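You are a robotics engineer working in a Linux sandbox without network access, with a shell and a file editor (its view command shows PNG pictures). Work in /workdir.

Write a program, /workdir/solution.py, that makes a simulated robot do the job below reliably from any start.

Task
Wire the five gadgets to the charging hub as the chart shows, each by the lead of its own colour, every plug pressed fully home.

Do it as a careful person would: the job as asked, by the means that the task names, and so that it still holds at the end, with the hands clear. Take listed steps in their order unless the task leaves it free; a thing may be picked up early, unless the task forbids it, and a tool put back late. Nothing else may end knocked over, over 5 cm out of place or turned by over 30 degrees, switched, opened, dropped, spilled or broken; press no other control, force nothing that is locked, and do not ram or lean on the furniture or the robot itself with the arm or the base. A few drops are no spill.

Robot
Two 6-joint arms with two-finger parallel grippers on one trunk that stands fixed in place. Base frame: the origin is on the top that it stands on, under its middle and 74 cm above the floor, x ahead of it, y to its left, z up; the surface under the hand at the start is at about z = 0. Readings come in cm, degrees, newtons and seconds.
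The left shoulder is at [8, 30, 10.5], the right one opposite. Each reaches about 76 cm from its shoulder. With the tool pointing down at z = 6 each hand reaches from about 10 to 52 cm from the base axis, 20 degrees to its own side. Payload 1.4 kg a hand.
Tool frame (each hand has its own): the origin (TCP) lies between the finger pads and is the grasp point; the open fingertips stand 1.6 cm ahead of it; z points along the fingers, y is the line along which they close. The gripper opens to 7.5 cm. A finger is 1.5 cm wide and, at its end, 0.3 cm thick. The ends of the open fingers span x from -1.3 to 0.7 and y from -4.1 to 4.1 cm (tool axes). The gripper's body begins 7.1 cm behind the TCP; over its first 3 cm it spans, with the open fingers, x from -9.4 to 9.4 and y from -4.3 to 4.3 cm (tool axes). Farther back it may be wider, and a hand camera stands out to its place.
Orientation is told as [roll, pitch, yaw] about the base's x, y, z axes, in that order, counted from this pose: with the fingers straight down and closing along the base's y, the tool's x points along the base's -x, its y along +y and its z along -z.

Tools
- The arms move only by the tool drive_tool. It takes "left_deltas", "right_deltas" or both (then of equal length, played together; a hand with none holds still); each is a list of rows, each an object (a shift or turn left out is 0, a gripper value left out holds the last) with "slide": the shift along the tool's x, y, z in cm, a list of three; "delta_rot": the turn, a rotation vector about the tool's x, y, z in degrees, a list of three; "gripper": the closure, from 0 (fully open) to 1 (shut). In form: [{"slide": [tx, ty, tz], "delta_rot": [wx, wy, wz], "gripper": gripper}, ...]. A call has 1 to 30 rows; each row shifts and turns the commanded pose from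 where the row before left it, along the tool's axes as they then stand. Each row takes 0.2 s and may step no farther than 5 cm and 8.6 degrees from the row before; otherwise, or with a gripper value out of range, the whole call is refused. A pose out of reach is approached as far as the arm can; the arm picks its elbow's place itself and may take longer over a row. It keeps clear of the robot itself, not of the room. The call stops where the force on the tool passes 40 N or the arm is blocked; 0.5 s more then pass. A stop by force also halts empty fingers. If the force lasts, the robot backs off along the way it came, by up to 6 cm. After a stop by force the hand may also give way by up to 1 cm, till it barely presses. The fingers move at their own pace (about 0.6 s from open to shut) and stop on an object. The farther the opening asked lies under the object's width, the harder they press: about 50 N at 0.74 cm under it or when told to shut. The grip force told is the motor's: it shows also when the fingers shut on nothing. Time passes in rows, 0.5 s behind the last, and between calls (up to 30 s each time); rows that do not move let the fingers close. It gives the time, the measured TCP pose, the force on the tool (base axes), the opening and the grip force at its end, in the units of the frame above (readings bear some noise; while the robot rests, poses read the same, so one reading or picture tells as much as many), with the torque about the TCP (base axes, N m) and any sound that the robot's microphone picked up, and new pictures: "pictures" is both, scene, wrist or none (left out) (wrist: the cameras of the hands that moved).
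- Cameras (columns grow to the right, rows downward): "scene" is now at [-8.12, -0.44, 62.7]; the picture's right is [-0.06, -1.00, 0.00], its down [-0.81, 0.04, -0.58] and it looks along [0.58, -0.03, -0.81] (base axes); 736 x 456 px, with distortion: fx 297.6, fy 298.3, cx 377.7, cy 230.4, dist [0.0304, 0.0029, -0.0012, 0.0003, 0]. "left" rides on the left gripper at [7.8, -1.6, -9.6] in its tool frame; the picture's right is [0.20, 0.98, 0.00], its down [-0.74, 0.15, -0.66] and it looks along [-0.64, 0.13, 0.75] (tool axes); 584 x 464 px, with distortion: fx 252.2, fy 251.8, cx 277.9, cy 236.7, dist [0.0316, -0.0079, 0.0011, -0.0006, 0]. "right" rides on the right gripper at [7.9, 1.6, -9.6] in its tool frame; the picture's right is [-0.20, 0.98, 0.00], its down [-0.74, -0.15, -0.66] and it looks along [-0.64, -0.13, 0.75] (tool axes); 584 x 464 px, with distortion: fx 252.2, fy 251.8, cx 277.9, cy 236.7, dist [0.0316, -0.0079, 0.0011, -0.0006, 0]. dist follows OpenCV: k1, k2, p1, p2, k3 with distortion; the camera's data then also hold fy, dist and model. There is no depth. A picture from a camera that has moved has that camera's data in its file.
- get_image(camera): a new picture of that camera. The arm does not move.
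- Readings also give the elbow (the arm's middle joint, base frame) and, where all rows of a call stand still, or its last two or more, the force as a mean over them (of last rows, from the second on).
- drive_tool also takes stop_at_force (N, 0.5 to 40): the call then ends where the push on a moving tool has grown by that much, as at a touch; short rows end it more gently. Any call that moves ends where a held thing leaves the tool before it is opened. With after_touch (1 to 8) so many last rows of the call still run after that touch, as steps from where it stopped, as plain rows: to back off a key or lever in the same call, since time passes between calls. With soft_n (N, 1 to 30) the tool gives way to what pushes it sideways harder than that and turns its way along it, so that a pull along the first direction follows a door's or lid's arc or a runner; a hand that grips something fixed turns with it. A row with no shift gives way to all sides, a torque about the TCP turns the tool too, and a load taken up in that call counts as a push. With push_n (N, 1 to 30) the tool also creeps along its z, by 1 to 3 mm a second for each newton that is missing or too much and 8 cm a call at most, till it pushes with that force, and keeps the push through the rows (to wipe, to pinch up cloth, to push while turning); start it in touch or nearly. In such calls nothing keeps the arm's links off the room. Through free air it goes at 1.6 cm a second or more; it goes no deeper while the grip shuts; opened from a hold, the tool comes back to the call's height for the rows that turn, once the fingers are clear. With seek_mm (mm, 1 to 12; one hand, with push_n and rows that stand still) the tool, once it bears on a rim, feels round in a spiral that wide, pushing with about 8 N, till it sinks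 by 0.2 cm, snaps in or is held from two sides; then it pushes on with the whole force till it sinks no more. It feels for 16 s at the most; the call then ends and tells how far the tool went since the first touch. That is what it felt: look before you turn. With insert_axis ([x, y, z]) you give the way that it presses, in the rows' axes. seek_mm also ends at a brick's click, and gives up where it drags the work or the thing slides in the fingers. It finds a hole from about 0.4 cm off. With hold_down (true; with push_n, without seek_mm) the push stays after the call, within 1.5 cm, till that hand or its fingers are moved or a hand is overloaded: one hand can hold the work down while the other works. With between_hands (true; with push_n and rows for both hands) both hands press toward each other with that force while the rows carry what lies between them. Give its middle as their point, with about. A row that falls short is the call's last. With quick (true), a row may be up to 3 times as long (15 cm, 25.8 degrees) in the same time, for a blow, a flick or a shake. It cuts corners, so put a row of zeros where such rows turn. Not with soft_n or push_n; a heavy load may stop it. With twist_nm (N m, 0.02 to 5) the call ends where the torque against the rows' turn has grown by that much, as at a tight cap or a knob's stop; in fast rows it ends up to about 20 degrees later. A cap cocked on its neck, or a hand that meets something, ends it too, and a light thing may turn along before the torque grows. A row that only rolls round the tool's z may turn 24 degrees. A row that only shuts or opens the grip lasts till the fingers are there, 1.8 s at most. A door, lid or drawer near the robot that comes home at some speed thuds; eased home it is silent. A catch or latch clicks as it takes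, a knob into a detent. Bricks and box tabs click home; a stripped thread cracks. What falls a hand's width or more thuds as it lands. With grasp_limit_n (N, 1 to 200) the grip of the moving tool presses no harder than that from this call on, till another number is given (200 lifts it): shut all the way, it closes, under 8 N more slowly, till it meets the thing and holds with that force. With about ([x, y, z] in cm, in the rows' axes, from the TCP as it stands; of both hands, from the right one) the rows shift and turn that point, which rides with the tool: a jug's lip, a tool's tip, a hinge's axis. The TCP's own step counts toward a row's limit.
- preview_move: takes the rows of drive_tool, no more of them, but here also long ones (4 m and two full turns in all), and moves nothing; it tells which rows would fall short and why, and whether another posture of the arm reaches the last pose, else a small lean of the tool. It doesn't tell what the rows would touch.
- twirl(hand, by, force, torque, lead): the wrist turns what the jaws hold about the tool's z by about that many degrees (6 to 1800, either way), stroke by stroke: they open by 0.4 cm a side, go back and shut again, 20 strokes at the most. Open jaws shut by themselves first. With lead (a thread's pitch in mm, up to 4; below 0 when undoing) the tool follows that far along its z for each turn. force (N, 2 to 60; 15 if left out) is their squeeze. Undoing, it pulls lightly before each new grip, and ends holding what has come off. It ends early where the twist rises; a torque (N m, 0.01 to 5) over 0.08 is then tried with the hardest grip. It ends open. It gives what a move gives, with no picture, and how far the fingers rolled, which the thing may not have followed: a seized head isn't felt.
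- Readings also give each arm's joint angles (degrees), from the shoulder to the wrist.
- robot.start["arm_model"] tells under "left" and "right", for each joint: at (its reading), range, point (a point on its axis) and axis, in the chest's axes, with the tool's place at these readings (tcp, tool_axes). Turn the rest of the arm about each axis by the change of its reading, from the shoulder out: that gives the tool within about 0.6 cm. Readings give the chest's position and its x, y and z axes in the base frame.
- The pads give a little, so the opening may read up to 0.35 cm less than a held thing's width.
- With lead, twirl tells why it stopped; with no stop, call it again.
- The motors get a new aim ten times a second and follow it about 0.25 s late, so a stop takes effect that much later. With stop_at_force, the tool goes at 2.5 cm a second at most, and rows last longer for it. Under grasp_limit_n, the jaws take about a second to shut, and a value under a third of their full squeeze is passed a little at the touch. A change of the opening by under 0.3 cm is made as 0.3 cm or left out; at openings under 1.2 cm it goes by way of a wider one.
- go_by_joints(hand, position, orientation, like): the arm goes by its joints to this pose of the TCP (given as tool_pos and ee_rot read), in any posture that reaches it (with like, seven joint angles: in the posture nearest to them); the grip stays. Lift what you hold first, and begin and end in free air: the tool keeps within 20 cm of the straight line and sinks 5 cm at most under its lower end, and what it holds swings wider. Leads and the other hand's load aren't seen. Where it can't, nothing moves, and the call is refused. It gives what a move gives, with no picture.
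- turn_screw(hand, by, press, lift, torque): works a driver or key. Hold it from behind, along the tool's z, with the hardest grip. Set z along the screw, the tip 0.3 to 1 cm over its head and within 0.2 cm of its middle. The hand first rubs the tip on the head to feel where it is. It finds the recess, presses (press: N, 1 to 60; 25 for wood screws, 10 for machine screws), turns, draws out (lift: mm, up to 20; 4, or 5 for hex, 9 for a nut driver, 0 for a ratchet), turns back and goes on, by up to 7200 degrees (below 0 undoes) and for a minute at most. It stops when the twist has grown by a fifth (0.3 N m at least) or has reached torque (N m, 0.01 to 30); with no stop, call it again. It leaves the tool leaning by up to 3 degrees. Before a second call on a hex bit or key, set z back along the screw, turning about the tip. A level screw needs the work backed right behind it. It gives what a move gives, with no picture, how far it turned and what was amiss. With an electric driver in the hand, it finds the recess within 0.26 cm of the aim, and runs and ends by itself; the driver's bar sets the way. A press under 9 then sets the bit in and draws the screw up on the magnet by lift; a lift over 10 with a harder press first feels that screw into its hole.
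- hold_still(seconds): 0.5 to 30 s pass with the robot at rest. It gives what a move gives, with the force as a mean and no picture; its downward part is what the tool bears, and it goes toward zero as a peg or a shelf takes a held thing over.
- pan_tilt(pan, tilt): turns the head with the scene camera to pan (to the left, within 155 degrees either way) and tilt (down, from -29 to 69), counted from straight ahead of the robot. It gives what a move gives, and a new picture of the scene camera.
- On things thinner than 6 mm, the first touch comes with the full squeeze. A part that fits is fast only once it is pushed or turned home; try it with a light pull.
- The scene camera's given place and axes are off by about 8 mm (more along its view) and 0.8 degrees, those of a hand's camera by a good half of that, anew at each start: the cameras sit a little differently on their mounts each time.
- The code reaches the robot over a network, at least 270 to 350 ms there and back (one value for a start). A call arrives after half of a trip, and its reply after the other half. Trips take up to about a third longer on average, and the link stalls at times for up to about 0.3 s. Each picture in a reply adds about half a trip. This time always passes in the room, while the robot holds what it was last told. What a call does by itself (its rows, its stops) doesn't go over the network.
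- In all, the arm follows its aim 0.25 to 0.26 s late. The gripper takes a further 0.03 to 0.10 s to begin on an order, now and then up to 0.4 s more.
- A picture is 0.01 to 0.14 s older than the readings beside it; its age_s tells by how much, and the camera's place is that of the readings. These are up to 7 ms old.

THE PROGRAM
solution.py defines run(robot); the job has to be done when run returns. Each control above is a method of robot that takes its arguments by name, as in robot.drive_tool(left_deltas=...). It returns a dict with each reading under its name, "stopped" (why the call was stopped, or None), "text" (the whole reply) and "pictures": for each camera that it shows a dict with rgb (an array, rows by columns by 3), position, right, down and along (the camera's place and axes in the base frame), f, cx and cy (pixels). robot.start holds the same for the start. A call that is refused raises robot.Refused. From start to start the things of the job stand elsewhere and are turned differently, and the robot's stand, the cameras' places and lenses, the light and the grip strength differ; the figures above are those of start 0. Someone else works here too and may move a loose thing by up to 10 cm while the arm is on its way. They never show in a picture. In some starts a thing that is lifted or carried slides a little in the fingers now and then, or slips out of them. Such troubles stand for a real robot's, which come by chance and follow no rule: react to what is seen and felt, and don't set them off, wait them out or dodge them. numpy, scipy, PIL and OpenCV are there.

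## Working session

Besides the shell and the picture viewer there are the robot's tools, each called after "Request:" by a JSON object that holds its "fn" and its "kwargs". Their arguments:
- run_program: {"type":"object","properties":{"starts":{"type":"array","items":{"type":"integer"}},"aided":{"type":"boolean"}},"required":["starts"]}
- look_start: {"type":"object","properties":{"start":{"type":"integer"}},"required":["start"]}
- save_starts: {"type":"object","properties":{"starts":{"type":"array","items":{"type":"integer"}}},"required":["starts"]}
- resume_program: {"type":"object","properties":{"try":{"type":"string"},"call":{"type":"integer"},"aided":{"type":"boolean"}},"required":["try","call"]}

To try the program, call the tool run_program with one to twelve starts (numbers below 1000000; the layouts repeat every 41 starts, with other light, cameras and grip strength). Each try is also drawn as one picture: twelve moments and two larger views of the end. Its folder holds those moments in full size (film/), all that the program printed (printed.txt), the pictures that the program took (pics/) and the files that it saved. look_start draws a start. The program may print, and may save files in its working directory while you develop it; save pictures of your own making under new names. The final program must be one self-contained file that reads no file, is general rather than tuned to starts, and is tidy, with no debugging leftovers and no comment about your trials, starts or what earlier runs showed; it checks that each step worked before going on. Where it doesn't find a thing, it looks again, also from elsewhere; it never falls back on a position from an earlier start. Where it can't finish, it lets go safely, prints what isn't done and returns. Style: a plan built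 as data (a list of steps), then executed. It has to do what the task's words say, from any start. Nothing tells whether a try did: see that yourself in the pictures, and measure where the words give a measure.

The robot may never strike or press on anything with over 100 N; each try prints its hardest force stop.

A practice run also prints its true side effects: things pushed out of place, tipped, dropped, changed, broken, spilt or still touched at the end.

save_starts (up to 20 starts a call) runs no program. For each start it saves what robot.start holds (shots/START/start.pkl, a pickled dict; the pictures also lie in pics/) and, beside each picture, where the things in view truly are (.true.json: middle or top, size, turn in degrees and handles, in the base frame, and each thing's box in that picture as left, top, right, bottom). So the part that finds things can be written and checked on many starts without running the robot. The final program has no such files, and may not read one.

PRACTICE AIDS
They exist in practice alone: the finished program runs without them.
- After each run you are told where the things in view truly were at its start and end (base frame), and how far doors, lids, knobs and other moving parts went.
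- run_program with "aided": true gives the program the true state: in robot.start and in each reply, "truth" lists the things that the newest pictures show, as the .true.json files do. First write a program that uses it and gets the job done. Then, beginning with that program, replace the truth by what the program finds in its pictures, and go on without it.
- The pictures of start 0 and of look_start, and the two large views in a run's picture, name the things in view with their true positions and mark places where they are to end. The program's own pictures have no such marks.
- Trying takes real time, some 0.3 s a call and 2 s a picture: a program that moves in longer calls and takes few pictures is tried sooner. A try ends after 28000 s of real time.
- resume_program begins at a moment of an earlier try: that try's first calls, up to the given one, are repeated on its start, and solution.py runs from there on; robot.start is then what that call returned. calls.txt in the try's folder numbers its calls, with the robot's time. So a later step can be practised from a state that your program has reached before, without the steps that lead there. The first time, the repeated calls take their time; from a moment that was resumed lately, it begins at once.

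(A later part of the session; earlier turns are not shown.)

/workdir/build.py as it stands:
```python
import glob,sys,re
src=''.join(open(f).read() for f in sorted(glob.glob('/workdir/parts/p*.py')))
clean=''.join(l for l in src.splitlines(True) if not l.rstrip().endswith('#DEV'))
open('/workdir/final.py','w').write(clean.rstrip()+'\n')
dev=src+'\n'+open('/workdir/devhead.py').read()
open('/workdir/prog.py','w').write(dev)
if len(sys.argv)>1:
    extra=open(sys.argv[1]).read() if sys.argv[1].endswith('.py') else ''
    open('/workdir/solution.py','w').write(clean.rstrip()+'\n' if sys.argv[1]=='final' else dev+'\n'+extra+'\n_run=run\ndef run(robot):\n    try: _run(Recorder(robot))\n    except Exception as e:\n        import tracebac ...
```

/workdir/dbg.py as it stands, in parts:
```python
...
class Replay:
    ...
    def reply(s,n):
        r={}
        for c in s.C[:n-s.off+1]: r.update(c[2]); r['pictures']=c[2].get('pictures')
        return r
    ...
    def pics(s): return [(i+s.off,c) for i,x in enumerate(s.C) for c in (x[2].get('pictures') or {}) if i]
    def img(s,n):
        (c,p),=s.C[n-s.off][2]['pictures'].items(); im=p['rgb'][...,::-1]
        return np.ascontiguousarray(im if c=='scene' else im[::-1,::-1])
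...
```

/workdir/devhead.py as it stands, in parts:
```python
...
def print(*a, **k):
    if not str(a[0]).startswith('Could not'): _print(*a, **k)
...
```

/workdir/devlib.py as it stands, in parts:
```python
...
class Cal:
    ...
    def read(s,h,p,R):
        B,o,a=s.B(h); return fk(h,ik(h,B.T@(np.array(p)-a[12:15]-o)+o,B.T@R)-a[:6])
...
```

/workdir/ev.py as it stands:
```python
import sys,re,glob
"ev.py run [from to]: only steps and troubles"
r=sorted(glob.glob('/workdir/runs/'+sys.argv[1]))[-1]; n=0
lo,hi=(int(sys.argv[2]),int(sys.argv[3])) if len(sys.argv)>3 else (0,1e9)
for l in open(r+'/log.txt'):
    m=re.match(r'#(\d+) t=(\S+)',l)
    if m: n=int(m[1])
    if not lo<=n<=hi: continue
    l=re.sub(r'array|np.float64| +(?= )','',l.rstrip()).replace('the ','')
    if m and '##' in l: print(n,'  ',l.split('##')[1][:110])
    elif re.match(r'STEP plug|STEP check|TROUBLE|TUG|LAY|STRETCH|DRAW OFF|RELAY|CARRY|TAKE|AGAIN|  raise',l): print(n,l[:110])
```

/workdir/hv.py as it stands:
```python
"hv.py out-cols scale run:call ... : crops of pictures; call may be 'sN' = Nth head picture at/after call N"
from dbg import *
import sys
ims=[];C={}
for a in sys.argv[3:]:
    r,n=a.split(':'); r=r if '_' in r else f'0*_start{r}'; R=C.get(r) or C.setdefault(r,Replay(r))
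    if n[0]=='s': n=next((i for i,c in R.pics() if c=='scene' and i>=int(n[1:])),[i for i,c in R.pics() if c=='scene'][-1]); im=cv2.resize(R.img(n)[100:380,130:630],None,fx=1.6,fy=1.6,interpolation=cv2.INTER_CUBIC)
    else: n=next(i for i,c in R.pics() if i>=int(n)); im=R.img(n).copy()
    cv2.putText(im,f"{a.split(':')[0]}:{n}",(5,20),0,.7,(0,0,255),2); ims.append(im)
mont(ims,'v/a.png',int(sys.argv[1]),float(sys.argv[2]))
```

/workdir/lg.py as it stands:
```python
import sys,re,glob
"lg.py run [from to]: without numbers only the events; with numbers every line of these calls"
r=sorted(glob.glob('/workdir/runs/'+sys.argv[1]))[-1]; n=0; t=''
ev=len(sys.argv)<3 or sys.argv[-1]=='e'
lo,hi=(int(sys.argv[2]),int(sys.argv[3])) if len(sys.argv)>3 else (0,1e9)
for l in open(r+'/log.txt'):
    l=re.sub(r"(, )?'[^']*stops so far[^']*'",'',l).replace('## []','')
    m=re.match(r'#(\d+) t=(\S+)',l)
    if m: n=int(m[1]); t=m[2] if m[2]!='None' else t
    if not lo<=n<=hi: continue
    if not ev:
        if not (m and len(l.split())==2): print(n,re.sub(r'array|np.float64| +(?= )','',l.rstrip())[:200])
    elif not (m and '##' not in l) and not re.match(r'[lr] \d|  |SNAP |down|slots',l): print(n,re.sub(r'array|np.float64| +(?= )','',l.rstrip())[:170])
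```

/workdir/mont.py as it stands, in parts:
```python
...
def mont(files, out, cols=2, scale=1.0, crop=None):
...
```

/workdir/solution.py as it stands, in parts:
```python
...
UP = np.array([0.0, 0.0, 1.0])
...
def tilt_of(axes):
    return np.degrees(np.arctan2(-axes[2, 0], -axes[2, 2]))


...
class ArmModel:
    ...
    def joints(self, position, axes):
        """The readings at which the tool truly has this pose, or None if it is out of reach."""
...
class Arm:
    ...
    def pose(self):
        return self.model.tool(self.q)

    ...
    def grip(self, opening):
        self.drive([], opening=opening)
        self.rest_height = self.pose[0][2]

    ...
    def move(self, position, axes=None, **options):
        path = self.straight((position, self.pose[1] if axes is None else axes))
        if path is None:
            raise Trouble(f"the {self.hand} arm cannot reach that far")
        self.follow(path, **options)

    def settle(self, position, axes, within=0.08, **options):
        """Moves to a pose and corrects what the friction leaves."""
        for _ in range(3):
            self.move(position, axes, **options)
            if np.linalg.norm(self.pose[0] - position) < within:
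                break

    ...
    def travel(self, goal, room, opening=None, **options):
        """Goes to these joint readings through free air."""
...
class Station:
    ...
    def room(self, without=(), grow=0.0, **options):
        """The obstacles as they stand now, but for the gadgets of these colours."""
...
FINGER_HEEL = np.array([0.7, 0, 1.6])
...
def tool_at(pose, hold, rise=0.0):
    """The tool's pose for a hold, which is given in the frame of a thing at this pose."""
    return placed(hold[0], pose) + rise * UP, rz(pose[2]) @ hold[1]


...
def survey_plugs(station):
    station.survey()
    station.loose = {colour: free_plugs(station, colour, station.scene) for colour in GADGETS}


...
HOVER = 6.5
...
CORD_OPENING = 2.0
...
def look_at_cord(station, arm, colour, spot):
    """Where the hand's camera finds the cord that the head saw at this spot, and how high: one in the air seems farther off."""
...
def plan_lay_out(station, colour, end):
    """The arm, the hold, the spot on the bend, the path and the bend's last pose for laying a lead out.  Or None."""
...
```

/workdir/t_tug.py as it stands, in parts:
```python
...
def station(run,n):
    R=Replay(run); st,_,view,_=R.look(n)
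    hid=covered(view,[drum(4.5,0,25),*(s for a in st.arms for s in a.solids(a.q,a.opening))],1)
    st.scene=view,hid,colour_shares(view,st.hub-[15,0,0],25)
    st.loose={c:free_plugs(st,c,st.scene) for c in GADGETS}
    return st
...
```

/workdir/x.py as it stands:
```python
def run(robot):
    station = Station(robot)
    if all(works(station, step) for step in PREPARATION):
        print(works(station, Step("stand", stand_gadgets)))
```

View /workdir/v/a.png

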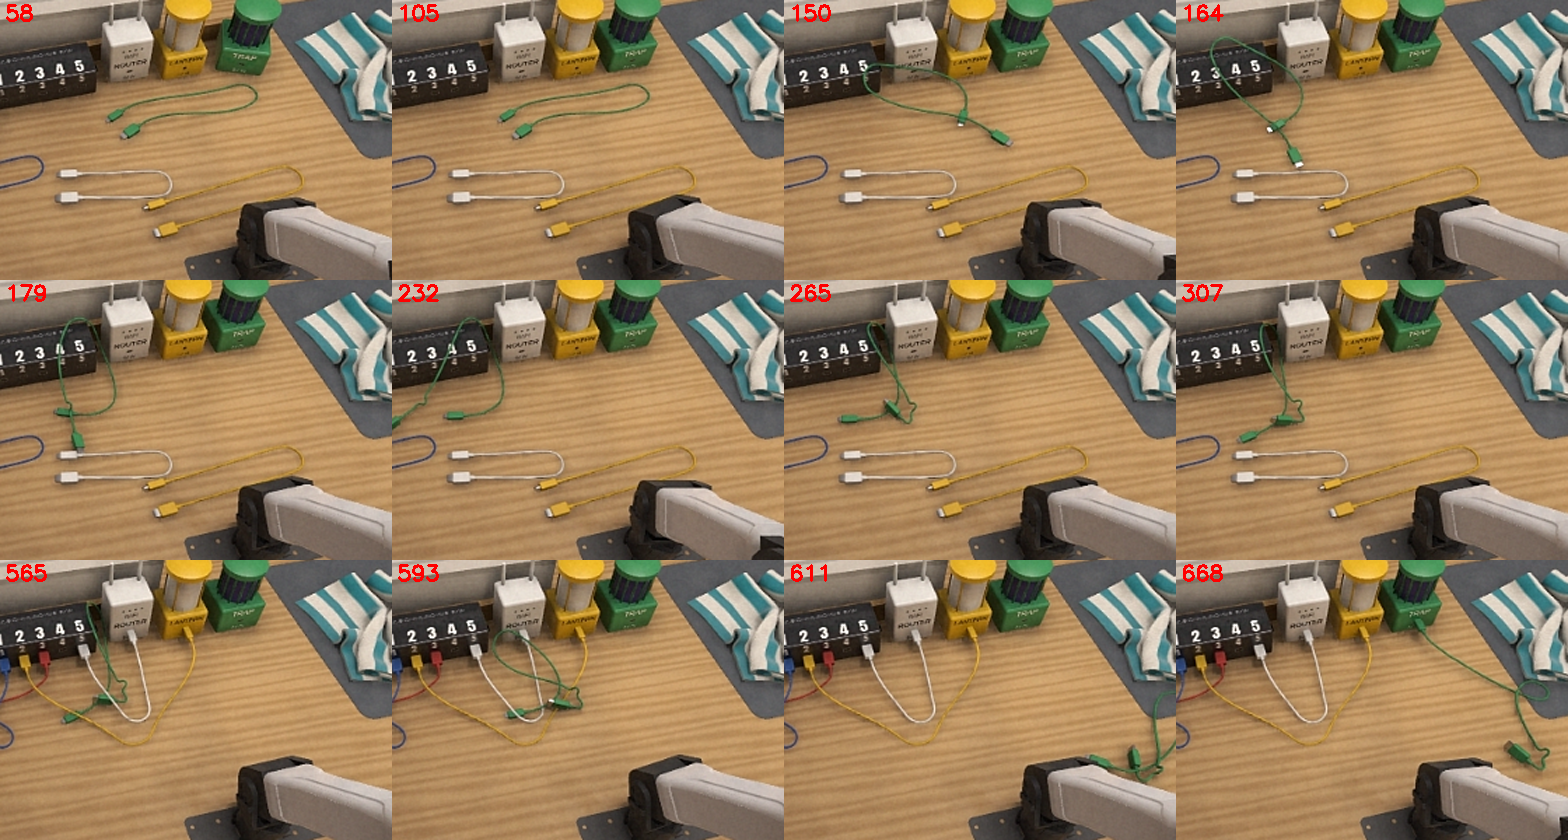

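```bash
cd /workdir && cat res.sh; cat devhead.py; ls runs/028_start181/state1[0-2]*; cat > x_exp.txt <<'E'
survey_plugs(station)
arm, hold, spot, path, bend = plan_lay_out(station, "green", "gadget")
arm.travel(arm.model.joints(*tool_at(spot, hold, HOVER)), station.room(), opening=CORD_OPENING, look=True)
seen, height = look_at_cord(station, arm, "green", spot)
def rep(t): print(t, arm.opening, station.reply[arm.hand + "_gripper_force"])
for o in (0.2, 0.1, 0.04):
    arm.grip(o); rep(f"air {o}"); arm.grip(2.0)
for o in (0.25, 0.18, 0.1, 0.04):
    arm.settle(*tool_at(seen, hold, 1.6), within=0.12, step=2.0)
    for depth in (0.35, 0.7, 1.05):
        arm.move(*tool_at(seen, hold, -depth), push=(0 * UP, FINGER_HEEL), step=0.7)
        if arm.pose[0][2] > tool_at(seen, hold, 0.27 - depth)[0][2]: break
    arm.grip(o); rep(f"cord {o} tilt {tilt_of(hold[1]):.0f}")
    arm.move(*tool_at(seen, hold, 3), step=1.0, look=True); rep("  lifted")
    arm.move(*tool_at(seen, hold, 0.2), step=1.0); arm.grip(2.0)
    arm.move(*tool_at(seen, hold, HOVER), step=2.0, look=True)
    seen, height = look_at_cord(station, arm, "green", spot)
E
./res.sh 028_start181 104 "exec($(python3 -c "print(repr(open('x_exp.txt').read()))"), globals() | locals())"; tail -12 solution.py | cut -c1-200
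```

```text
#!/bin/bash
# res.sh run call [code]: solution.py that goes on from a saved state
cat > /workdir/x.py <<EOT
def run(robot):
    station = resumed(robot, '/workdir/runs/$1/state$2.pkl')
    ${3:-survey_plugs(station); print(wire(station))}
EOT
cd /workdir && python3 build.py x.py && python3 -c "import prog"
import pickle as _pickle, time as _time
_log = None
LIMIT = 800
def note(*a):
    global _log
    if _log is None: _log = open('log.txt', 'w')
    np.set_printoptions(precision=2, suppress=True, linewidth=200)
    print(*a, file=_log, flush=True)
_init = Trouble.__init__
def _told(s, *a): note('  raise', *a); _init(s, *a)
Trouble.__init__ = _told
_print = print
def print(*a, **k):
    if not str(a[0]).startswith('Could not'): _print(*a, **k)
class Recorder:
    def __init__(s, robot):
        s._r = robot; s.start = robot.start; s.Refused = robot.Refused; s.n = 0; s.f = open('calls.pkl', 'wb'); _pickle.dump(('start', {}, s.start), s.f)
    def __getattr__(s, name):
        def f(**k):
            if s.n > LIMIT: raise RuntimeError('call limit')
            r = getattr(s._r, name)(**k); s.n += 1
            if s.f.tell() > 30e6: s.f.close(); s.f = open(f'calls{s.n:05d}.pkl', 'wb')
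            _pickle.dump((name, k, r), s.f); s.f.flush()
            t = [l for l in r['text'].split('\n') if not l.startswith(('left_', 'right_', 'chest', 'head', 't:', 'left joints', 'right joints', 'taken')) and 'stops so far' not in l]
            note(f'#{s.n} t={r.get("t")}', name if name != 'drive_tool' else '', *list(r.get('pictures') or {}), *(['##', t] if t else []))
            return r
        return f
_PLAIN = ('hub', 'wall', 'ports', 'gadgets', 'measured', 'plugged', 'snaps', 'pops', 'misses', 'on_top', 'pushes')
def snap(st):
    if not isinstance(st.robot, Recorder): return
    d = {k: getattr(st, k) for k in _PLAIN if hasattr(st, k)}; d['head'] = st.head.errors
    d['arms'] = [dict(errors=a.model.errors, mount=a.model.mount, told=a.told, lead=a.lead, parked=a.parked) for a in st.arms]
    _pickle.dump(d, open(f'state{st.robot.n}.pkl', 'wb')); note('SNAP', st.robot.n)
def restore(st, path):
    d = _pickle.load(open(path, 'rb'))
    for k in _PLAIN:
        if k in d: setattr(st, k, d[k])
    st.head.errors = d['head']; st.plugged = list(st.plugged)
    for a, e in zip(st.arms, d['arms']):
        a.model.errors, a.model.mount, a.told, a.lead, a.parked = e['errors'], e['mount'], e['told'], e['lead'], e['parked']
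    if isinstance(st.robot, Recorder): st.robot.n = int(re.findall(r'state(\d+)', path)[0])
    return st
def resumed(robot, path):
    st = Station.__new__(Station); s0 = robot.start
    first = _pickle.load(open('/workdir/runs/011_start54/calls.pkl', 'rb'))[2]
    class R: start = dict(s0, pictures=first['pictures'])
    Station.__init__(st, R); st.robot = robot; st.reply = s0
    return restore(st, path)
runs/028_start181/state103.pkl
runs/028_start181/state104.pkl
runs/028_start181/state119.pkl
    Station.__init__(st, R); st.robot = robot; st.reply = s0
    return restore(st, path)

def run(robot):
    station = resumed(robot, '/workdir/runs/028_start181/state104.pkl')
    exec('survey_plugs(station)\narm, hold, spot, path, bend = plan_lay_out(station, "green", "gadget")\narm.travel(arm.model.joints(*tool_at(spot, hold, HOVER)), station.room(), opening=CORD_OPENING,

_run=run
def run(robot):
    try: _run(Recorder(robot))
    except Exception as e:
        import traceback; note(traceback.format_exc()); print("CRASH", repr(e)[:150])
```

Request:
{"fn": "resume_program", "kwargs": {"try": "runs/028_start181", "call": 104, "aided": true}}

```text
start 181: the program ran to its end; ended at 336 s after 47 calls; force stops 0; side effects: none; picture: runs/029_start181/film.png
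truly, at the start (base frame, cm): red lead middle [32.4, 20.4, 0.2]; red wide plug middle [29.7, 33.7, 0.5], turned 2.0 degrees; red small plug middle [34.1, 33.9, 0.6], turned 2.0 degrees; blue lead middle [29.8, 4.1, 0.3]; blue wide plug middle [27.1, 13.9, 0.5], turned 3.0 degrees; blue small plug middle [31.5, 13.9, 0.5], turned 2.0 degrees; white lead middle [23.1, -15.9, 0.2]; white wide plug middle [22.8, -5.8, 0.5], turned -11.0 degrees; white small plug middle [27.1, -6.7, 0.5], turned -11.0 degrees; yellow lead middle [17.6, -32.9, 0.2]; yellow wide plug middle [14.1, -19.2, 0.5], turned 5.0 degrees; yellow small plug middle [18.5, -18.8, 0.6], turned 5.0 degrees; green lead middle [36.7, -32.7, 0.2]; green wide plug middle [33.2, -19.2, 0.5], turned 25.0 degrees; green small plug middle [37.2, -17.4, 0.5], turned 25.0 degrees; pocket radio middle [44.2, 23.4, 4.3], turned -96.0 degrees
truly, at the end (base frame, cm): red lead middle [32.4, 20.4, 0.2]; red wide plug middle [29.7, 33.7, 0.5], turned 2.0 degrees; red small plug middle [34.1, 33.9, 0.6], turned 2.0 degrees; blue lead middle [29.8, 4.1, 0.3]; blue wide plug middle [27.1, 13.9, 0.5], turned 3.0 degrees; blue small plug middle [31.5, 13.9, 0.5], turned 2.0 degrees; white lead middle [23.1, -15.9, 0.2]; white wide plug middle [22.8, -5.8, 0.5], turned -11.0 degrees; white small plug middle [27.1, -6.7, 0.5], turned -11.0 degrees; yellow lead middle [17.6, -32.9, 0.2]; yellow wide plug middle [14.1, -19.2, 0.5], turned 5.0 degrees; yellow small plug middle [18.5, -18.8, 0.6], turned 5.0 degrees; green lead middle [35.3, -33.2, 0.2]; green wide plug middle [32.8, -21.1, 0.5], turned 12.0 degrees; green small plug middle [36.9, -16.7, 0.5], turned 23.0 degrees; mosquito trap middle [47.1, -43.3,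 6.8], turned -90.0 degrees
air 0.2 0.19 0.2
air 0.1 0.0 44.4
air 0.04 0.0 43.5
cord 0.25 tilt 42 0.3 5.9
  lifted 0.3 5.3
cord 0.18 tilt 42 0.29 6.4
  lifted 0.29 6.6
cord 0.1 tilt 42 0.0 44.7
  lifted 0.0 45.2
cord 0.04 tilt 42 0.0 44.9
  lifted 0.0 44.5
```

```bash
cd /workdir; python3 - <<'E'
from dbg import *
R=Replay('029_start181'); P=[i for i,c in R.pics() if c=='right']; print(P)
mont([R.img(i)[150:420,120:480] for i in P[:8]],'v/a.png',4,1.1)
E
```

```text
[107, 120, 123, 129, 132, 138, 141, 148, 151]
```

View /workdir/v/a.png

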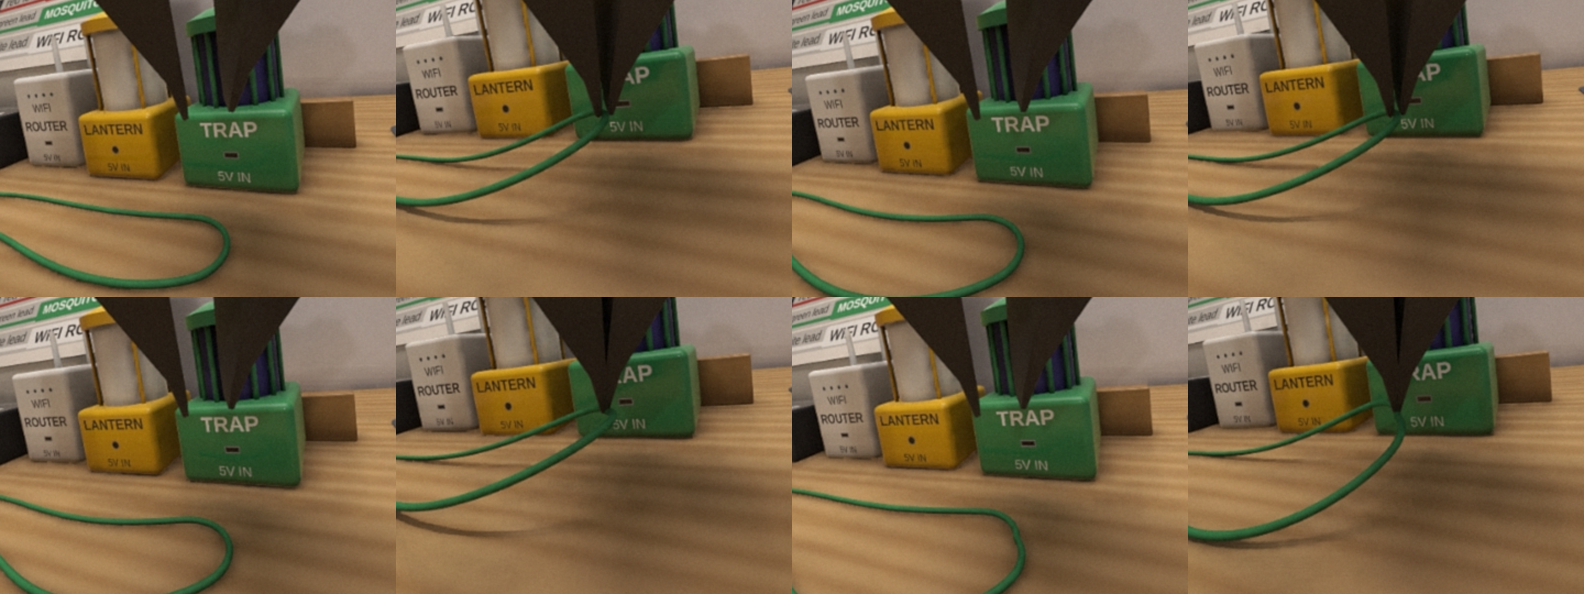

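```bash
cd /workdir && python3 ev.py 028_start172 400 800 | grep -v "STEP" | cut -c1-130 | head -50; python3 ev.py 028_start196 0 800 | grep -v "STEP\|snap" | cut -c1-130 | head -40
```

```text
421     ['heard: snap']
428 LAY red gadget [ 27.18 3.47 204.83] left 0 {'gadget': ([35.2 , 31.65, 64.45]), 'hub': ([31.33, 33.63, 61.9 ])}
444 TAKE red gadget [36.86 29.06 57.54] left
461     ['heard: snap']
468 TAKE red hub [38.02 34.63 13.89] left
484     ['heard: snap']
491 LAY yellow gadget [ 26.84 -27.18 213.37] right 0 {'gadget': ([ 37.52, -19.25, 60.81]), 'hub': ([ 34.01, -17.17
511 LAY yellow gadget [ 25.31 -40.21 215.5 ] right 0 {'gadget': ([ 37.74, -22.04, 64.14]), 'hub': ([ 33.78, -19.39
530 TAKE yellow gadget [ 36.92 -24.23 69.22] right
556     ['heard: snap']
563 TUG yellow hub [ 40.22 -20.88 65.17] [ 27.17 -29.15 380.17] [-7. 12.12 0. ] right [ 0. 0. -1.]
580 TAKE yellow hub [ 36.24 -20.11 15.02] right
614 TROUBLE yellow plug does not go into hub
621 TUG yellow hub [41.66 8.16 24.63] [ 27.72 7.62 177.63] [-10.72 9. 0. ] right [ 0. 0. -1.]
637 TUG yellow hub [ 31.97 1.83 -72.12] [ 21.5 8.42 350.88] [-9.4 -3.42 0. ] right [ 0. 0. -1.]
653 TUG yellow hub [ 32.05 1.82 -69.38] [ 28.28 7.64 344.62] [-7.66 6.43 0. ] right [-0.34 0. -0.94]
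658 TROUBLE fingers have not closed on yellow cord alone
664 TUG yellow hub [ 32.07 2.12 -74.72] [ 25.62 8.35 357.28] [-5.64 2.05 0. ] right [ 0. 0. -1.]
679 TUG yellow hub [ 31.9 2.26 -74.27] [ 29.81 6.9 321.73] [-5.64 2.05 0. ] left [ 0.67 0. -0.74]
696 CARRY yellow [29.61 0.21 23.97] [ 45.81 -20.55 0. ] right [ 0.91 0. -0.42]
725 TAKE yellow hub [33.48 10.68 -4.04] left
733 TROUBLE fingers have not closed on yellow plug alone
740 TAKE yellow hub [35.41 12. 27.44] left
757     ['heard: snap']
43 DRAW OFF green hub [ 34.95 -15.91 120.27] [ 57.37 -27.81 453.27] [ 40.98 -17.06 507.27] [27.41 -3.06 85. ] rig
61 DRAW OFF green hub [ 27.84 -3.11 107.21] [ 51.61 -21.96 449.21] [ 49.96 -18.44 476.21] [27.41 -4.44 85. ] righ
106 TAKE blue gadget [40.28 35.31 62.27] left
137 TAKE blue hub [34.41 33.08 46.1 ] left
162 LAY yellow gadget [ 25.9 -28.38 202.15] right 0 {'gadget': ([ 37.55, -19.28, 27.63]), 'hub': ([ 35.27, -15.34,
181 RELAY yellow gadget [ 26.26 -17.13 136.18] [ 26.41 -14.13 75. ] left [-0.05 -0. 1.66] [-0.67 0. -0.74]
183 TROUBLE yellow plug lies otherwise than it seemed
189 TAKE yellow gadget [ 28.35 -19.05 -40.89] right
196 TROUBLE fingers have not closed on yellow plug alone
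203 TUG yellow gadget [ 28.27 -18.9 -39. ] [ 23.98 -16.03 339. ] [-4.6 -3.86 0. ] right [ 0. 0. -1.]
218 LAY yellow gadget [ 10.68 -13.86 74.19] right 0 {'gadget': ([36.25, 0.39, 35.39]), 'hub': ([36.57, 5. , 38.83]
223     ["right hand out of reach, approached as far as arm can: row 2 (row 2: arm would meet robot's body; short by 
223 TROUBLE right arm stopped: it fell short
229 LAY yellow gadget [ 11.7 -12.85 46.84] right 0 {'gadget': ([36.28, -2.13, 35.7 ]), 'hub': ([36.54, 2.52, 40.67
246 TAKE yellow gadget [33.94 -1.43 19.05] right
269 TAKE yellow hub [32.98 6.42 99.14] right
291 LAY green gadget [ 30.07 -9.32 624. ] right 0 {'gadget': ([ 35.47, -31.99, 45. ]), 'hub': ([ 32.35, -28.88, 45
298 TROUBLE fingers have not closed on green cord alone
305 TAKE green gadget [ 29.59 -4.68 101.33] right
312 TROUBLE this is green plug for hub
319 TUG green gadget [ 65.08 -37.81 705.48] [ 39.71 -31.24 705.48] [-4.6 -3.86 0. ] right [ 0.67 0. -0.74]
334 LAY green gadget [ 30.97 -31.48 477.54] right 0 {'gadget': ([ 35.31, -32.33, -30. ]), 'hub': ([ 37.51, -28.52,
352 LAY green gadget [ 13.88 -15.75 48.01] right 0 {'gadget': ([ 36.19, -32.1 , -41.21]), 'hub': ([ 36.63, -28.71,
369 TAKE green gadget [ 33.97 -27.32 -12.2 ] right
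391 TAKE green hub [ 38.16 -26.62 -29.87] right
425 TROUBLE green plug does not go into hub
432 TAKE green hub [38.55 1.02 53.66] right
466     ['stopped in row 5 (right hand): force on tool passed its limit at 46 N (readings are from after stop); comma
466 TROUBLE right arm stopped: stopped in row 5 (right hand): force on tool passed its limit at 46 N (readings are
473 TUG green hub [44.71 0.92 3.43] [ 39.52 0.61 363.43] [-13.16 -4.79 0. ] left [ 0.34 0. -0.94]
480 TROUBLE fingers have not closed on green cord alone
487 TUG green hub [44.78 0.68 2.81] [ 38.61 0.15 371.81] [-13.16 -4.79 0. ] left [ 0.34 0. -0.94]
495 TROUBLE fingers have not closed on green cord alone
502 TAKE white gadget [23.53 7.68 58.76] right
527 TAKE white hub [ 21.87 6.2 113.24] right
553 LAY red gadget [ 17.73 15.41 196.77] left 0 {'gadget': ([35.82, 32.2 , 60. ]), 'hub': ([32. , 34.4, 60. ])} 3.
571 TAKE red gadget [37.24 31.06 54.05] left
593 TAKE red hub [31.33 37.64 37.94] left
618 TUG green hub [44.65 0.88 14.72] [ 39.6 -0.36 365.72] [-10. 0. 0.] left [ 0.34 0. -0.94]
634 TAKE green hub [32.86 3.31 58.76] right
```

```bash
cd /workdir && python3 lg.py 028_start172 580 614 | grep -v " gadget \| plugs\| [lr] [0-9]" | cut -c1-130; python3 lg.py 028_start196 391 466 | grep -v " gadget \| plugs\| [lr] [0-9]" | cut -c1-130;  python3 hv.py 4 0.65 028_start172:s563 028_start172:s580 028_start172:s621 028_start172:s696 028_start196:s391 028_start196:s432 028_start196:s473 028_start196:s634
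```

```text
580 #580 t=1468.5 pan_tilt scene
580 TAKE yellow hub [ 36.24 -20.11 15.02] right
582 #582 t=1476.7 right
582 close look [ 36.24 -20.11 15.02] [([-0.09, -0.6, -16.95], 1.0, 1.88)]
586 down [ 0.29 0.13 -0.6 ] [-1.5 0.1 3.7]
587 width 1.68 1.8
588 #588 t=1488.1 right
588 face [ 0.27 -0.01 -0.23] 0.69 [-6.05 -1.96 4.08]
589 #589 t=1490.6 right
589 held [-0. 0.37] 0.53 1.0
590 #590 t=1493.6 right
590 face [ 0.15 -0.34 -0.31] 0.71 [-2.18 0.81 0.28]
593 #593 t=1498.6 right
593 face [ 0.02 -0.05 -0.24] 0.7 [-0.48 0.5 0.84]
593 touch [-0.49 0.55 0.77] [-2.3 0.3 0.5]
594 spiral [0. 0.] [0. 0.] [-0.02 0.49 0.47] [-3.5 2. 1.5]
595 spiral [0. 0.] [0.39 0.38] [-0.01 0.33 0.02] [-3.7 -0.3 1. ]
596 spiral [ 0. -0.3] [0.66 0.4 ] [ 0.01 0.24 -0.1 ] [-4. -0.1 0.2]
597 spiral [0. 0.3] [0.85 0.56] [ 0.01 0.12 -0.04] [-4.2 -0.7 1.1]
598 spiral [0.3 0. ] [0.95 0.28] [0.04 0.17 0.08] [-2.8 0.6 0.1]
599 spiral [-0.3 0. ] [0.84 0.35] [ 0.02 -0.31 -0.1 ] [-4.4 0.1 0.4]
600 spiral [ 0. -0.6] [0.83 0.27] [ 0.05 -0.16 -0.61] [-4. 0.6 0.5]
601 spiral [0. 0.6] [0.71 0.26] [ 0.07 -0.17 0.43] [-3.8 -0.9 -1.3]
602 spiral [0. 0.] [0.57 0.13] [ 0.04 -0. 0.06] [-3.2 -0.5 0.5]
603 press 11 [ 0.33 -0.39 0.07] [-11.1 0.5 -0.8] False
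604 press 17 [ 0.59 -0.58 -0.01] [-17.7 -1.3 -0.8] False
605 press 28 [ 1.14 -1.1 -0.25] [-25.8 0.9 -1.5] False
606 press 28 [ 1.25 -1.11 -0.3 ] [-28.8 -3.1 -1.2] False
607 eased [ 0.36 -0.01 -0.6 ] [-2.3 2.5 1.6]
612  raise the yellow plug has slipped
614  raise the yellow plug does not go into the hub
614 TROUBLE the yellow plug does not go into the hub
391 #391 t=1079.5 pan_tilt scene
391 TAKE green hub [ 38.16 -26.62 -29.87] right
393 #393 t=1088.6 right
393 close look [ 38.16 -26.62 -29.87] [([0.57, -0.45, 0.3], 0.25, 1.8)]
393  colour there 1276 0.5718455
398 down [-0.18 -0.04 -0.21] [-5.2 0.9 10.3]
399 width 1.74 1.8
400 #400 t=1100.7 right
400 face [-0.34 0.1 0.17] 0.7 [-5.79 -0.11 5.29]
401 #401 t=1103.2 right
401 held [-0.03 0.89] 0.45 0.25
402 #402 t=1106.3 right
402 face [0.03 0.11 0.19] 0.72 [-1.63 -0.21 -0.6 ]
405 #405 t=1111.4 right
405 face [ 0.3 -0.23 0.23] 0.74 [0.33 0.03 0.88]
405 touch [0.03 0.25 0.84] [-3.8 -0.3 0.8]
406 spiral [0. 0.] [0. 0.] [ 0.04 -0.1 0.05] [-2.6 0.4 -0.2]
407 spiral [0. 0.] [-0.08 0.04] [-0.01 -0.07 -0.18] [-2.9 -0.1 0.5]
408 spiral [ 0. -0.3] [-0.13 -0.11] [-0.04 -0.03 -0.37] [-2. 0.5 -0.5]
409 spiral [0. 0.3] [-0.16 -0.17] [0.13 0.03 0.71] [-2.9 -0.5 1.6]
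410 press 11 [ 0.4 -0.05 0.8 ] [-12.3 0.2 2.5] False
411 press 17 [ 0.54 -0.05 0.85] [-18.2 -1.8 2.9] False
412 press 28 [ 0.81 -0.13 0.99] [-28. 0.1 3.1] False
413 press 28 [ 0.77 -0.14 0.92] [-27.5 1.2 4.1] False
414 eased [0.25 0.02 0.79] [-2.4 0.1 3.3]
419 press 11 [ 0.51 -0.02 0.85] [-10.7 -0.9 1. ] False
420 press 17 [ 0.7 -0.09 0.92] [-18. -1. 0.6] False
421 press 28 [ 0.92 -0.2 0.99] [-30. -1.1 1.6] False
422 press 28 [ 1.08 -0.19 0.98] [-27.1 -2.6 0.5] False
423 eased [0.62 0.12 0.85] [0.8 0.3 0. ]
425  raise the green plug does not go into the hub
425 TROUBLE the green plug does not go into the hub
428 STEP plug the green lead into port 4
430 #430 t=1189.4 go_by_joints
431 SNAP 431
432 #432 t=1193.8 pan_tilt scene
432 TAKE green hub [38.55 1.02 53.66] right
434 #434 t=1203.6 right
434 close look [38.55 1.02 53.66] [([-0.07, 1.07, 7.84], 0.83, 2.02)]
438 down [-0.06 -0.02 -0. ] [-0.5 -2.6 7.5]
439 width 1.72 1.8
440 #440 t=1215.9 right
440 face [-0.28 0.05 0.19] 0.69 [-5.36 -0.35 5.38]
441 #441 t=1218.4 right
441 held [-0.02 0.61] 0.53 0.25
442 #442 t=1221.7 right
442 face [-0.01 0.09 0.22] 0.72 [-1.58 -0.15 -0.02]
446 #446 t=1227.9 right
446 face [ 0.25 -0.17 0.2 ] 0.7 [0.69 0.16 0.96]
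446 touch [0.43 0.32 0.99] [-2.7 -0.1 0.2]
447 spiral [0. 0.] [0. 0.] [ 0.05 -0. -0.02] [-1.9 -0.5 -0.9]
448 spiral [0. 0.] [-0. -0.01] [ 0.03 0.01 -0.13] [-2.1 -0.2 0. ]
449 spiral [ 0. -0.3] [ 0.01 -0.12] [ 0.01 0.07 -0.25] [-2.8 0.2 -1.2]
450 spiral [0. 0.3] [ 0.06 -0.08] [0.23 0.01 0.56] [-2.5 -1.8 0.7]
451 press 11 [ 0.44 -0.05 0.58] [-12.6 0.7 2.3] False
452 press 17 [ 0.59 -0.06 0.64] [-17.7 -0.7 1.6] False
453 press 28 [ 0.82 -0.15 0.74] [-28.8 0.9 1.7] False
454 press 28 [ 0.83 -0.08 0.8 ] [-28.5 -0.4 2.1] False
455 eased [0.25 0.01 0.55] [-3.4 -1.4 2. ]
460 press 11 [ 0.6 -0.04 0.65] [-10. -1.1 0.1] False
461 press 17 [ 0.72 -0.08 0.7 ] [-17.8 -1.2 1.3] False
462 press 28 [ 0.91 -0.2 0.75] [-28.1 -1.2 0.4] False
463 press 28 [ 0.94 -0.17 0.81] [-25.7 0.8 -0.9] False
464 eased [0.48 0.07 0.64] [-1.7 0.9 0.2]
466 #466 t=1297.9 ## ['stopped in row 5 (right hand): the force on the tool passed its limit at 46 N (the readings are from after 
466  raise the right arm stopped: stopped in row 5 (right hand): the force on the tool passed its limit at 46 N (the readings are 
466 TROUBLE the right arm stopped: stopped in row 5 (right hand): the force on the tool passed its limit at 46 N (the readings are
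```

View /workdir/v/a.png

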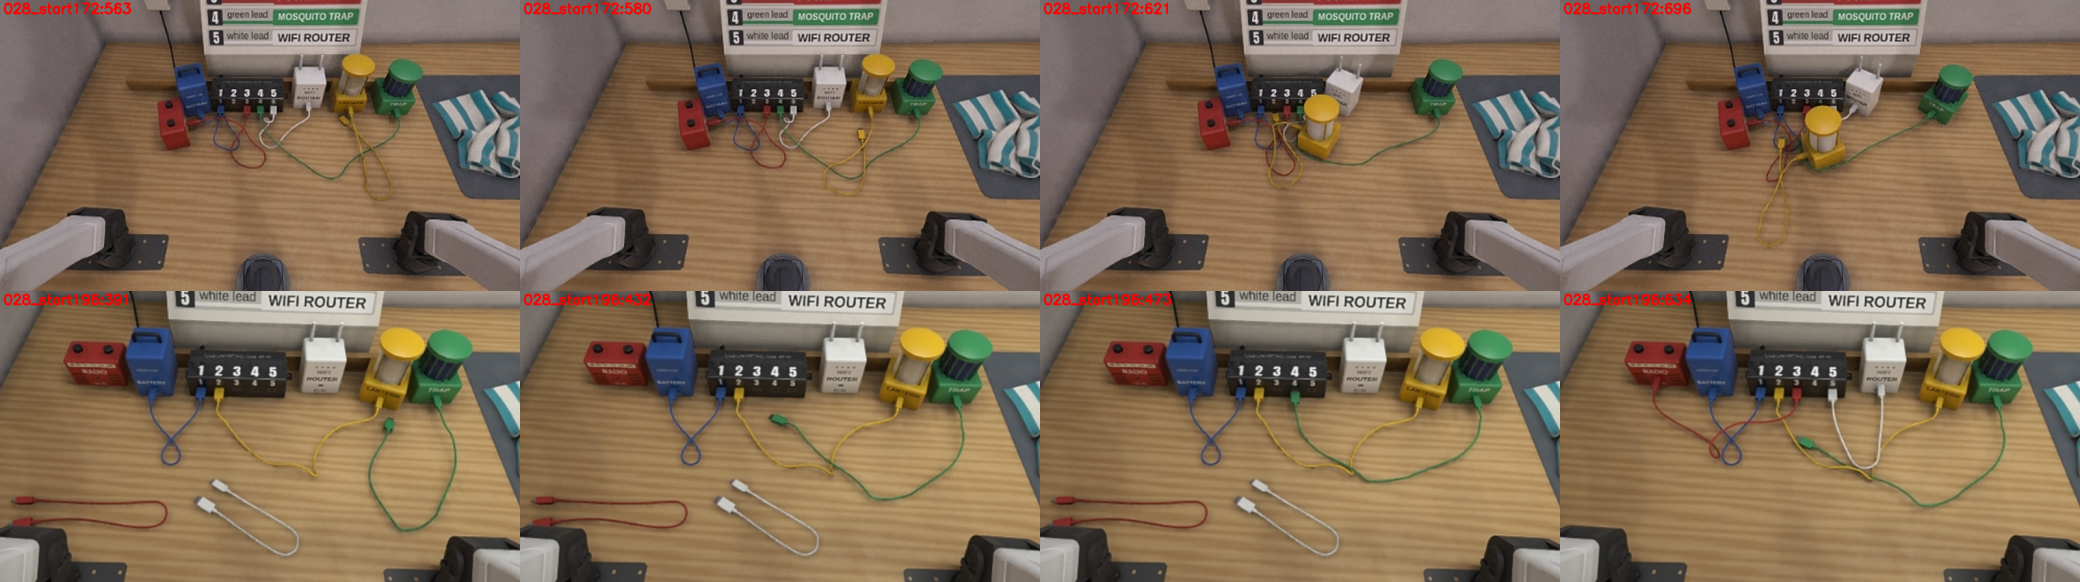

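```bash
cd /workdir && sed -n '/^def find_held/,$p' parts/p4_faces.py; cat > t_ins.py <<'E'
import re,glob,sys,numpy as np
rows=[]
for f in sorted(glob.glob('runs/'+(sys.argv[1] if len(sys.argv)>1 else '02[5-8]')+'_*/log.txt')):
    cur=None
    for l in open(f):
        m=re.match(r'#(\d+)',l)
        if m: n=int(m[1])
        num=lambda s:[float(x) for x in re.findall(r'-?\d+\.?\d*',s)]
        if l.startswith('TAKE'): name=' '.join(l.split()[1:3])
        if l.startswith('held'): cur=dict(r=f[5:17],n=n,name=name,held=num(l),sp=0,press=[],ok=False,tip=[9,9,9]); rows.append(cur)
        if l.startswith('spiral'): cur['sp']+=1; cur['tip']=num(l)[4:7]
        if l.startswith('press') and cur: cur['press'].append(num(l)[0]); cur['ok']|='True' in l
print(len(rows),sum(r['ok'] for r in rows))
ok=[r for r in rows if r['ok'] and len(r['press'])<=4]
print('tip z',np.percentile([r['tip'][2] for r in ok],[1,5,50,95,99]),'tip y',np.percentile([r['tip'][1] for r in ok],[1,5,50,95,99]),'held z',np.percentile([r['held'][1] for r in ok],[1,5,50,95,99]))
print('spirals',np.bincount([r['sp'] for r in ok]),'presses',np.bincount([len(r['press']) for r in ok]))
for r in rows:
    if r not in ok or abs(r['tip'][2])>.45 or r['held'][1]>.6: print(r['r'],r['n'],r['name'],r['held'],r['sp'],r['tip'],len(r['press']),r['ok'])
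E
python3 t_ins.py
```

```text
def find_held(view, shares, colour, shape, pose):
    """Corrects the place of a plug in the hand by the lower half of its handle's rear; also gives the fit.

    The top is no guide: seen at so flat an angle it mirrors the room.
    """
    place, axes = pose

    def solid(shift, margin=0.0):
        half, bottom = shape.width / 2 - 0.03 + margin, 0.03 - shape.height / 2 - margin
        return place + (np.r_[0, shift] + block(-shape.length, 0.7 - shape.length, 2 * half, bottom, 0.1)) @ axes.T

    own = shares[colour]
    level = max(np.percentile(own[covered(view, [solid(np.zeros(2), 0.2)])], 80), 0.25)
    outline = Outline(view, 2 * ramp(own, 0.25 * level, 0.75 * level).astype(np.float32) - 1)

    def score(shift):
        inner, outer = solid(shift), solid(shift, 0.25)
        return (2 * outline.total(inner) - outline.total(outer)) / area(view, outer) - 0.02 * ((shift / [0.3, 0.5]) ** 2).sum()

    shift, fit = max((best_fit(score, (0, z), (0.1, 0.1), 60) for z in (0, -0.4, 0.4)), key=lambda fit: fit[1])
    note("held", shift, round(fit, 2), round(level, 2))  #DEV
    return place + axes[:, 1:] @ shift, fit
346 338
tip z [-0.0976 -0.03    0.18    0.35    0.4076] tip y [-0.27  -0.17  -0.04   0.11   0.208] held z [-0.2076  0.01    0.23    0.38    0.5128]
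spirals [  0 257  40  16   1   3   2   5   0   1] presses [  0  43 238  40   4]
025_start147 197 yellow gadget [-0.1, 0.56, 0.62, 0.25] 4 [0.24, 0.05, 0.7] 6 True
025_start149 337 yellow hub [-0.0, 0.5, 0.69, 0.96] 1 [0.22, -0.07, 0.44] 7 True
025_start150 224 red gadget [0.05, 0.6, 0.72, 0.25] 1 [0.14, 0.09, 0.88] 4 False
025_start157 176 red gadget [0.03, 0.38, 0.36, 0.85] 1 [0.31, 0.03, 0.3] 5 True
025_start158 207 blue hub [0.15, 0.46, 0.76, 0.84] 1 [0.32, -0.1, 0.49] 7 True
025_start161 399 red hub [0.02, 0.44, 0.64, 0.73] 1 [0.18, 0.05, 0.4] 8 True
025_start162 193 blue hub [0.15, 0.34, 0.79, 0.8] 1 [0.26, -0.08, 0.52] 6 True
025_start162 264 white hub [0.0, 0.41, 0.65, 0.86] 1 [0.24, 0.06, 0.3] 6 True
025_start163 371 yellow hub [0.05, 0.13, 0.75, 1.0] 1 [0.27, -0.02, 0.3] 5 True
026_start155 606 green gadget [0.05, 0.99, 0.54, 0.25] 2 [0.19, -0.0, 0.41] 3 True
026_start165 181 green gadget [0.1, 0.63, 0.46, 0.79] 1 [0.14, 0.1, 0.28] 2 True
026_start173 371 yellow gadget [-0.14, 0.07, 0.71, 1.0] 3 [0.14, -0.05, -0.09] 6 True
026_start173 498 red gadget [0.08, 0.37, 0.63, 0.88] 1 [0.29, -0.06, 0.51] 3 True
026_start176 219 green gadget [-0.02, 0.23, 0.7, 0.85] 0 [9, 9, 9] 0 False
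026_start177 328 white gadget [-0.03, 1.16, 0.56, 0.53] 9 [0.01, -0.05, -0.06] 4 False
026_start177 419 white hub [0.04, 0.23, 0.7, 0.84] 1 [0.23, 0.1, 0.38] 5 True
026_start178 320 blue hub [-0.01, 0.52, 0.78, 0.84] 1 [0.27, -0.06, 0.56] 6 True
026_start178 668 green hub [-0.05, 0.59, 0.68, 0.81] 1 [0.16, -0.19, 0.02] 4 False
028_start170 473 yellow gadget [-0.02, 0.23, 0.35, 0.95] 9 [0.03, -3.09, -0.29] 4 False
028_start172 540 yellow gadget [-0.05, 0.62, 0.62, 0.75] 1 [0.18, -0.07, 0.62] 5 True
028_start172 589 yellow hub [-0.0, 0.37, 0.53, 1.0] 9 [0.04, -0.0, 0.06] 4 False
028_start181 637 green gadget [0.01, 0.75, 0.53, 0.25] 9 [0.21, 0.12, 0.81] 5 True
028_start182 426 white gadget [-0.04, 0.49, 0.48, 0.33] 9 [0.21, -0.16, 0.6] 2 True
028_start196 401 green hub [-0.03, 0.89, 0.45, 0.25] 4 [0.13, 0.03, 0.71] 8 False
028_start196 441 green hub [-0.02, 0.61, 0.53, 0.25] 4 [0.23, 0.01, 0.56] 8 False
```

```bash
cd /workdir && python3 lg.py 028_start196 634 660 | grep  "held\|spiral\|press\|touch" | cut -c1-130; python3 - <<'E'
from dbg import *
R=Replay('028_start196'); P=[i for i,c in R.pics() if c=='right' and i>640][:4]; print(P)
mont([cv2.resize(R.img(i)[200:350,230:410],None,fx=2.3,fy=2.3,interpolation=cv2.INTER_CUBIC) for i in [400,401,402,405,440,441,442,446]+P],'v/a.png',4,1)
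E
```

```text
642 held [-0.12 -0.08] 0.76 1.0
647 touch [0.29 0.34 0.99] [-4. -2.4 -1.3]
648 spiral [0. 0.] [0. 0.] [ 0.15 -0.05 0.17] [-2.6 -0.1 -0.1]
649 press 11 [ 0.4 -0.08 0.25] [-10.1 1.5 2.3] False
650 press 17 [ 0.79 -0.16 0.31] [-15.8 -0.8 -0.7] False
651 press 28 [ 1.51 -0.23 0.42] [-25.5 -0.3 -0.6] True
[641, 642, 643, 647]
```

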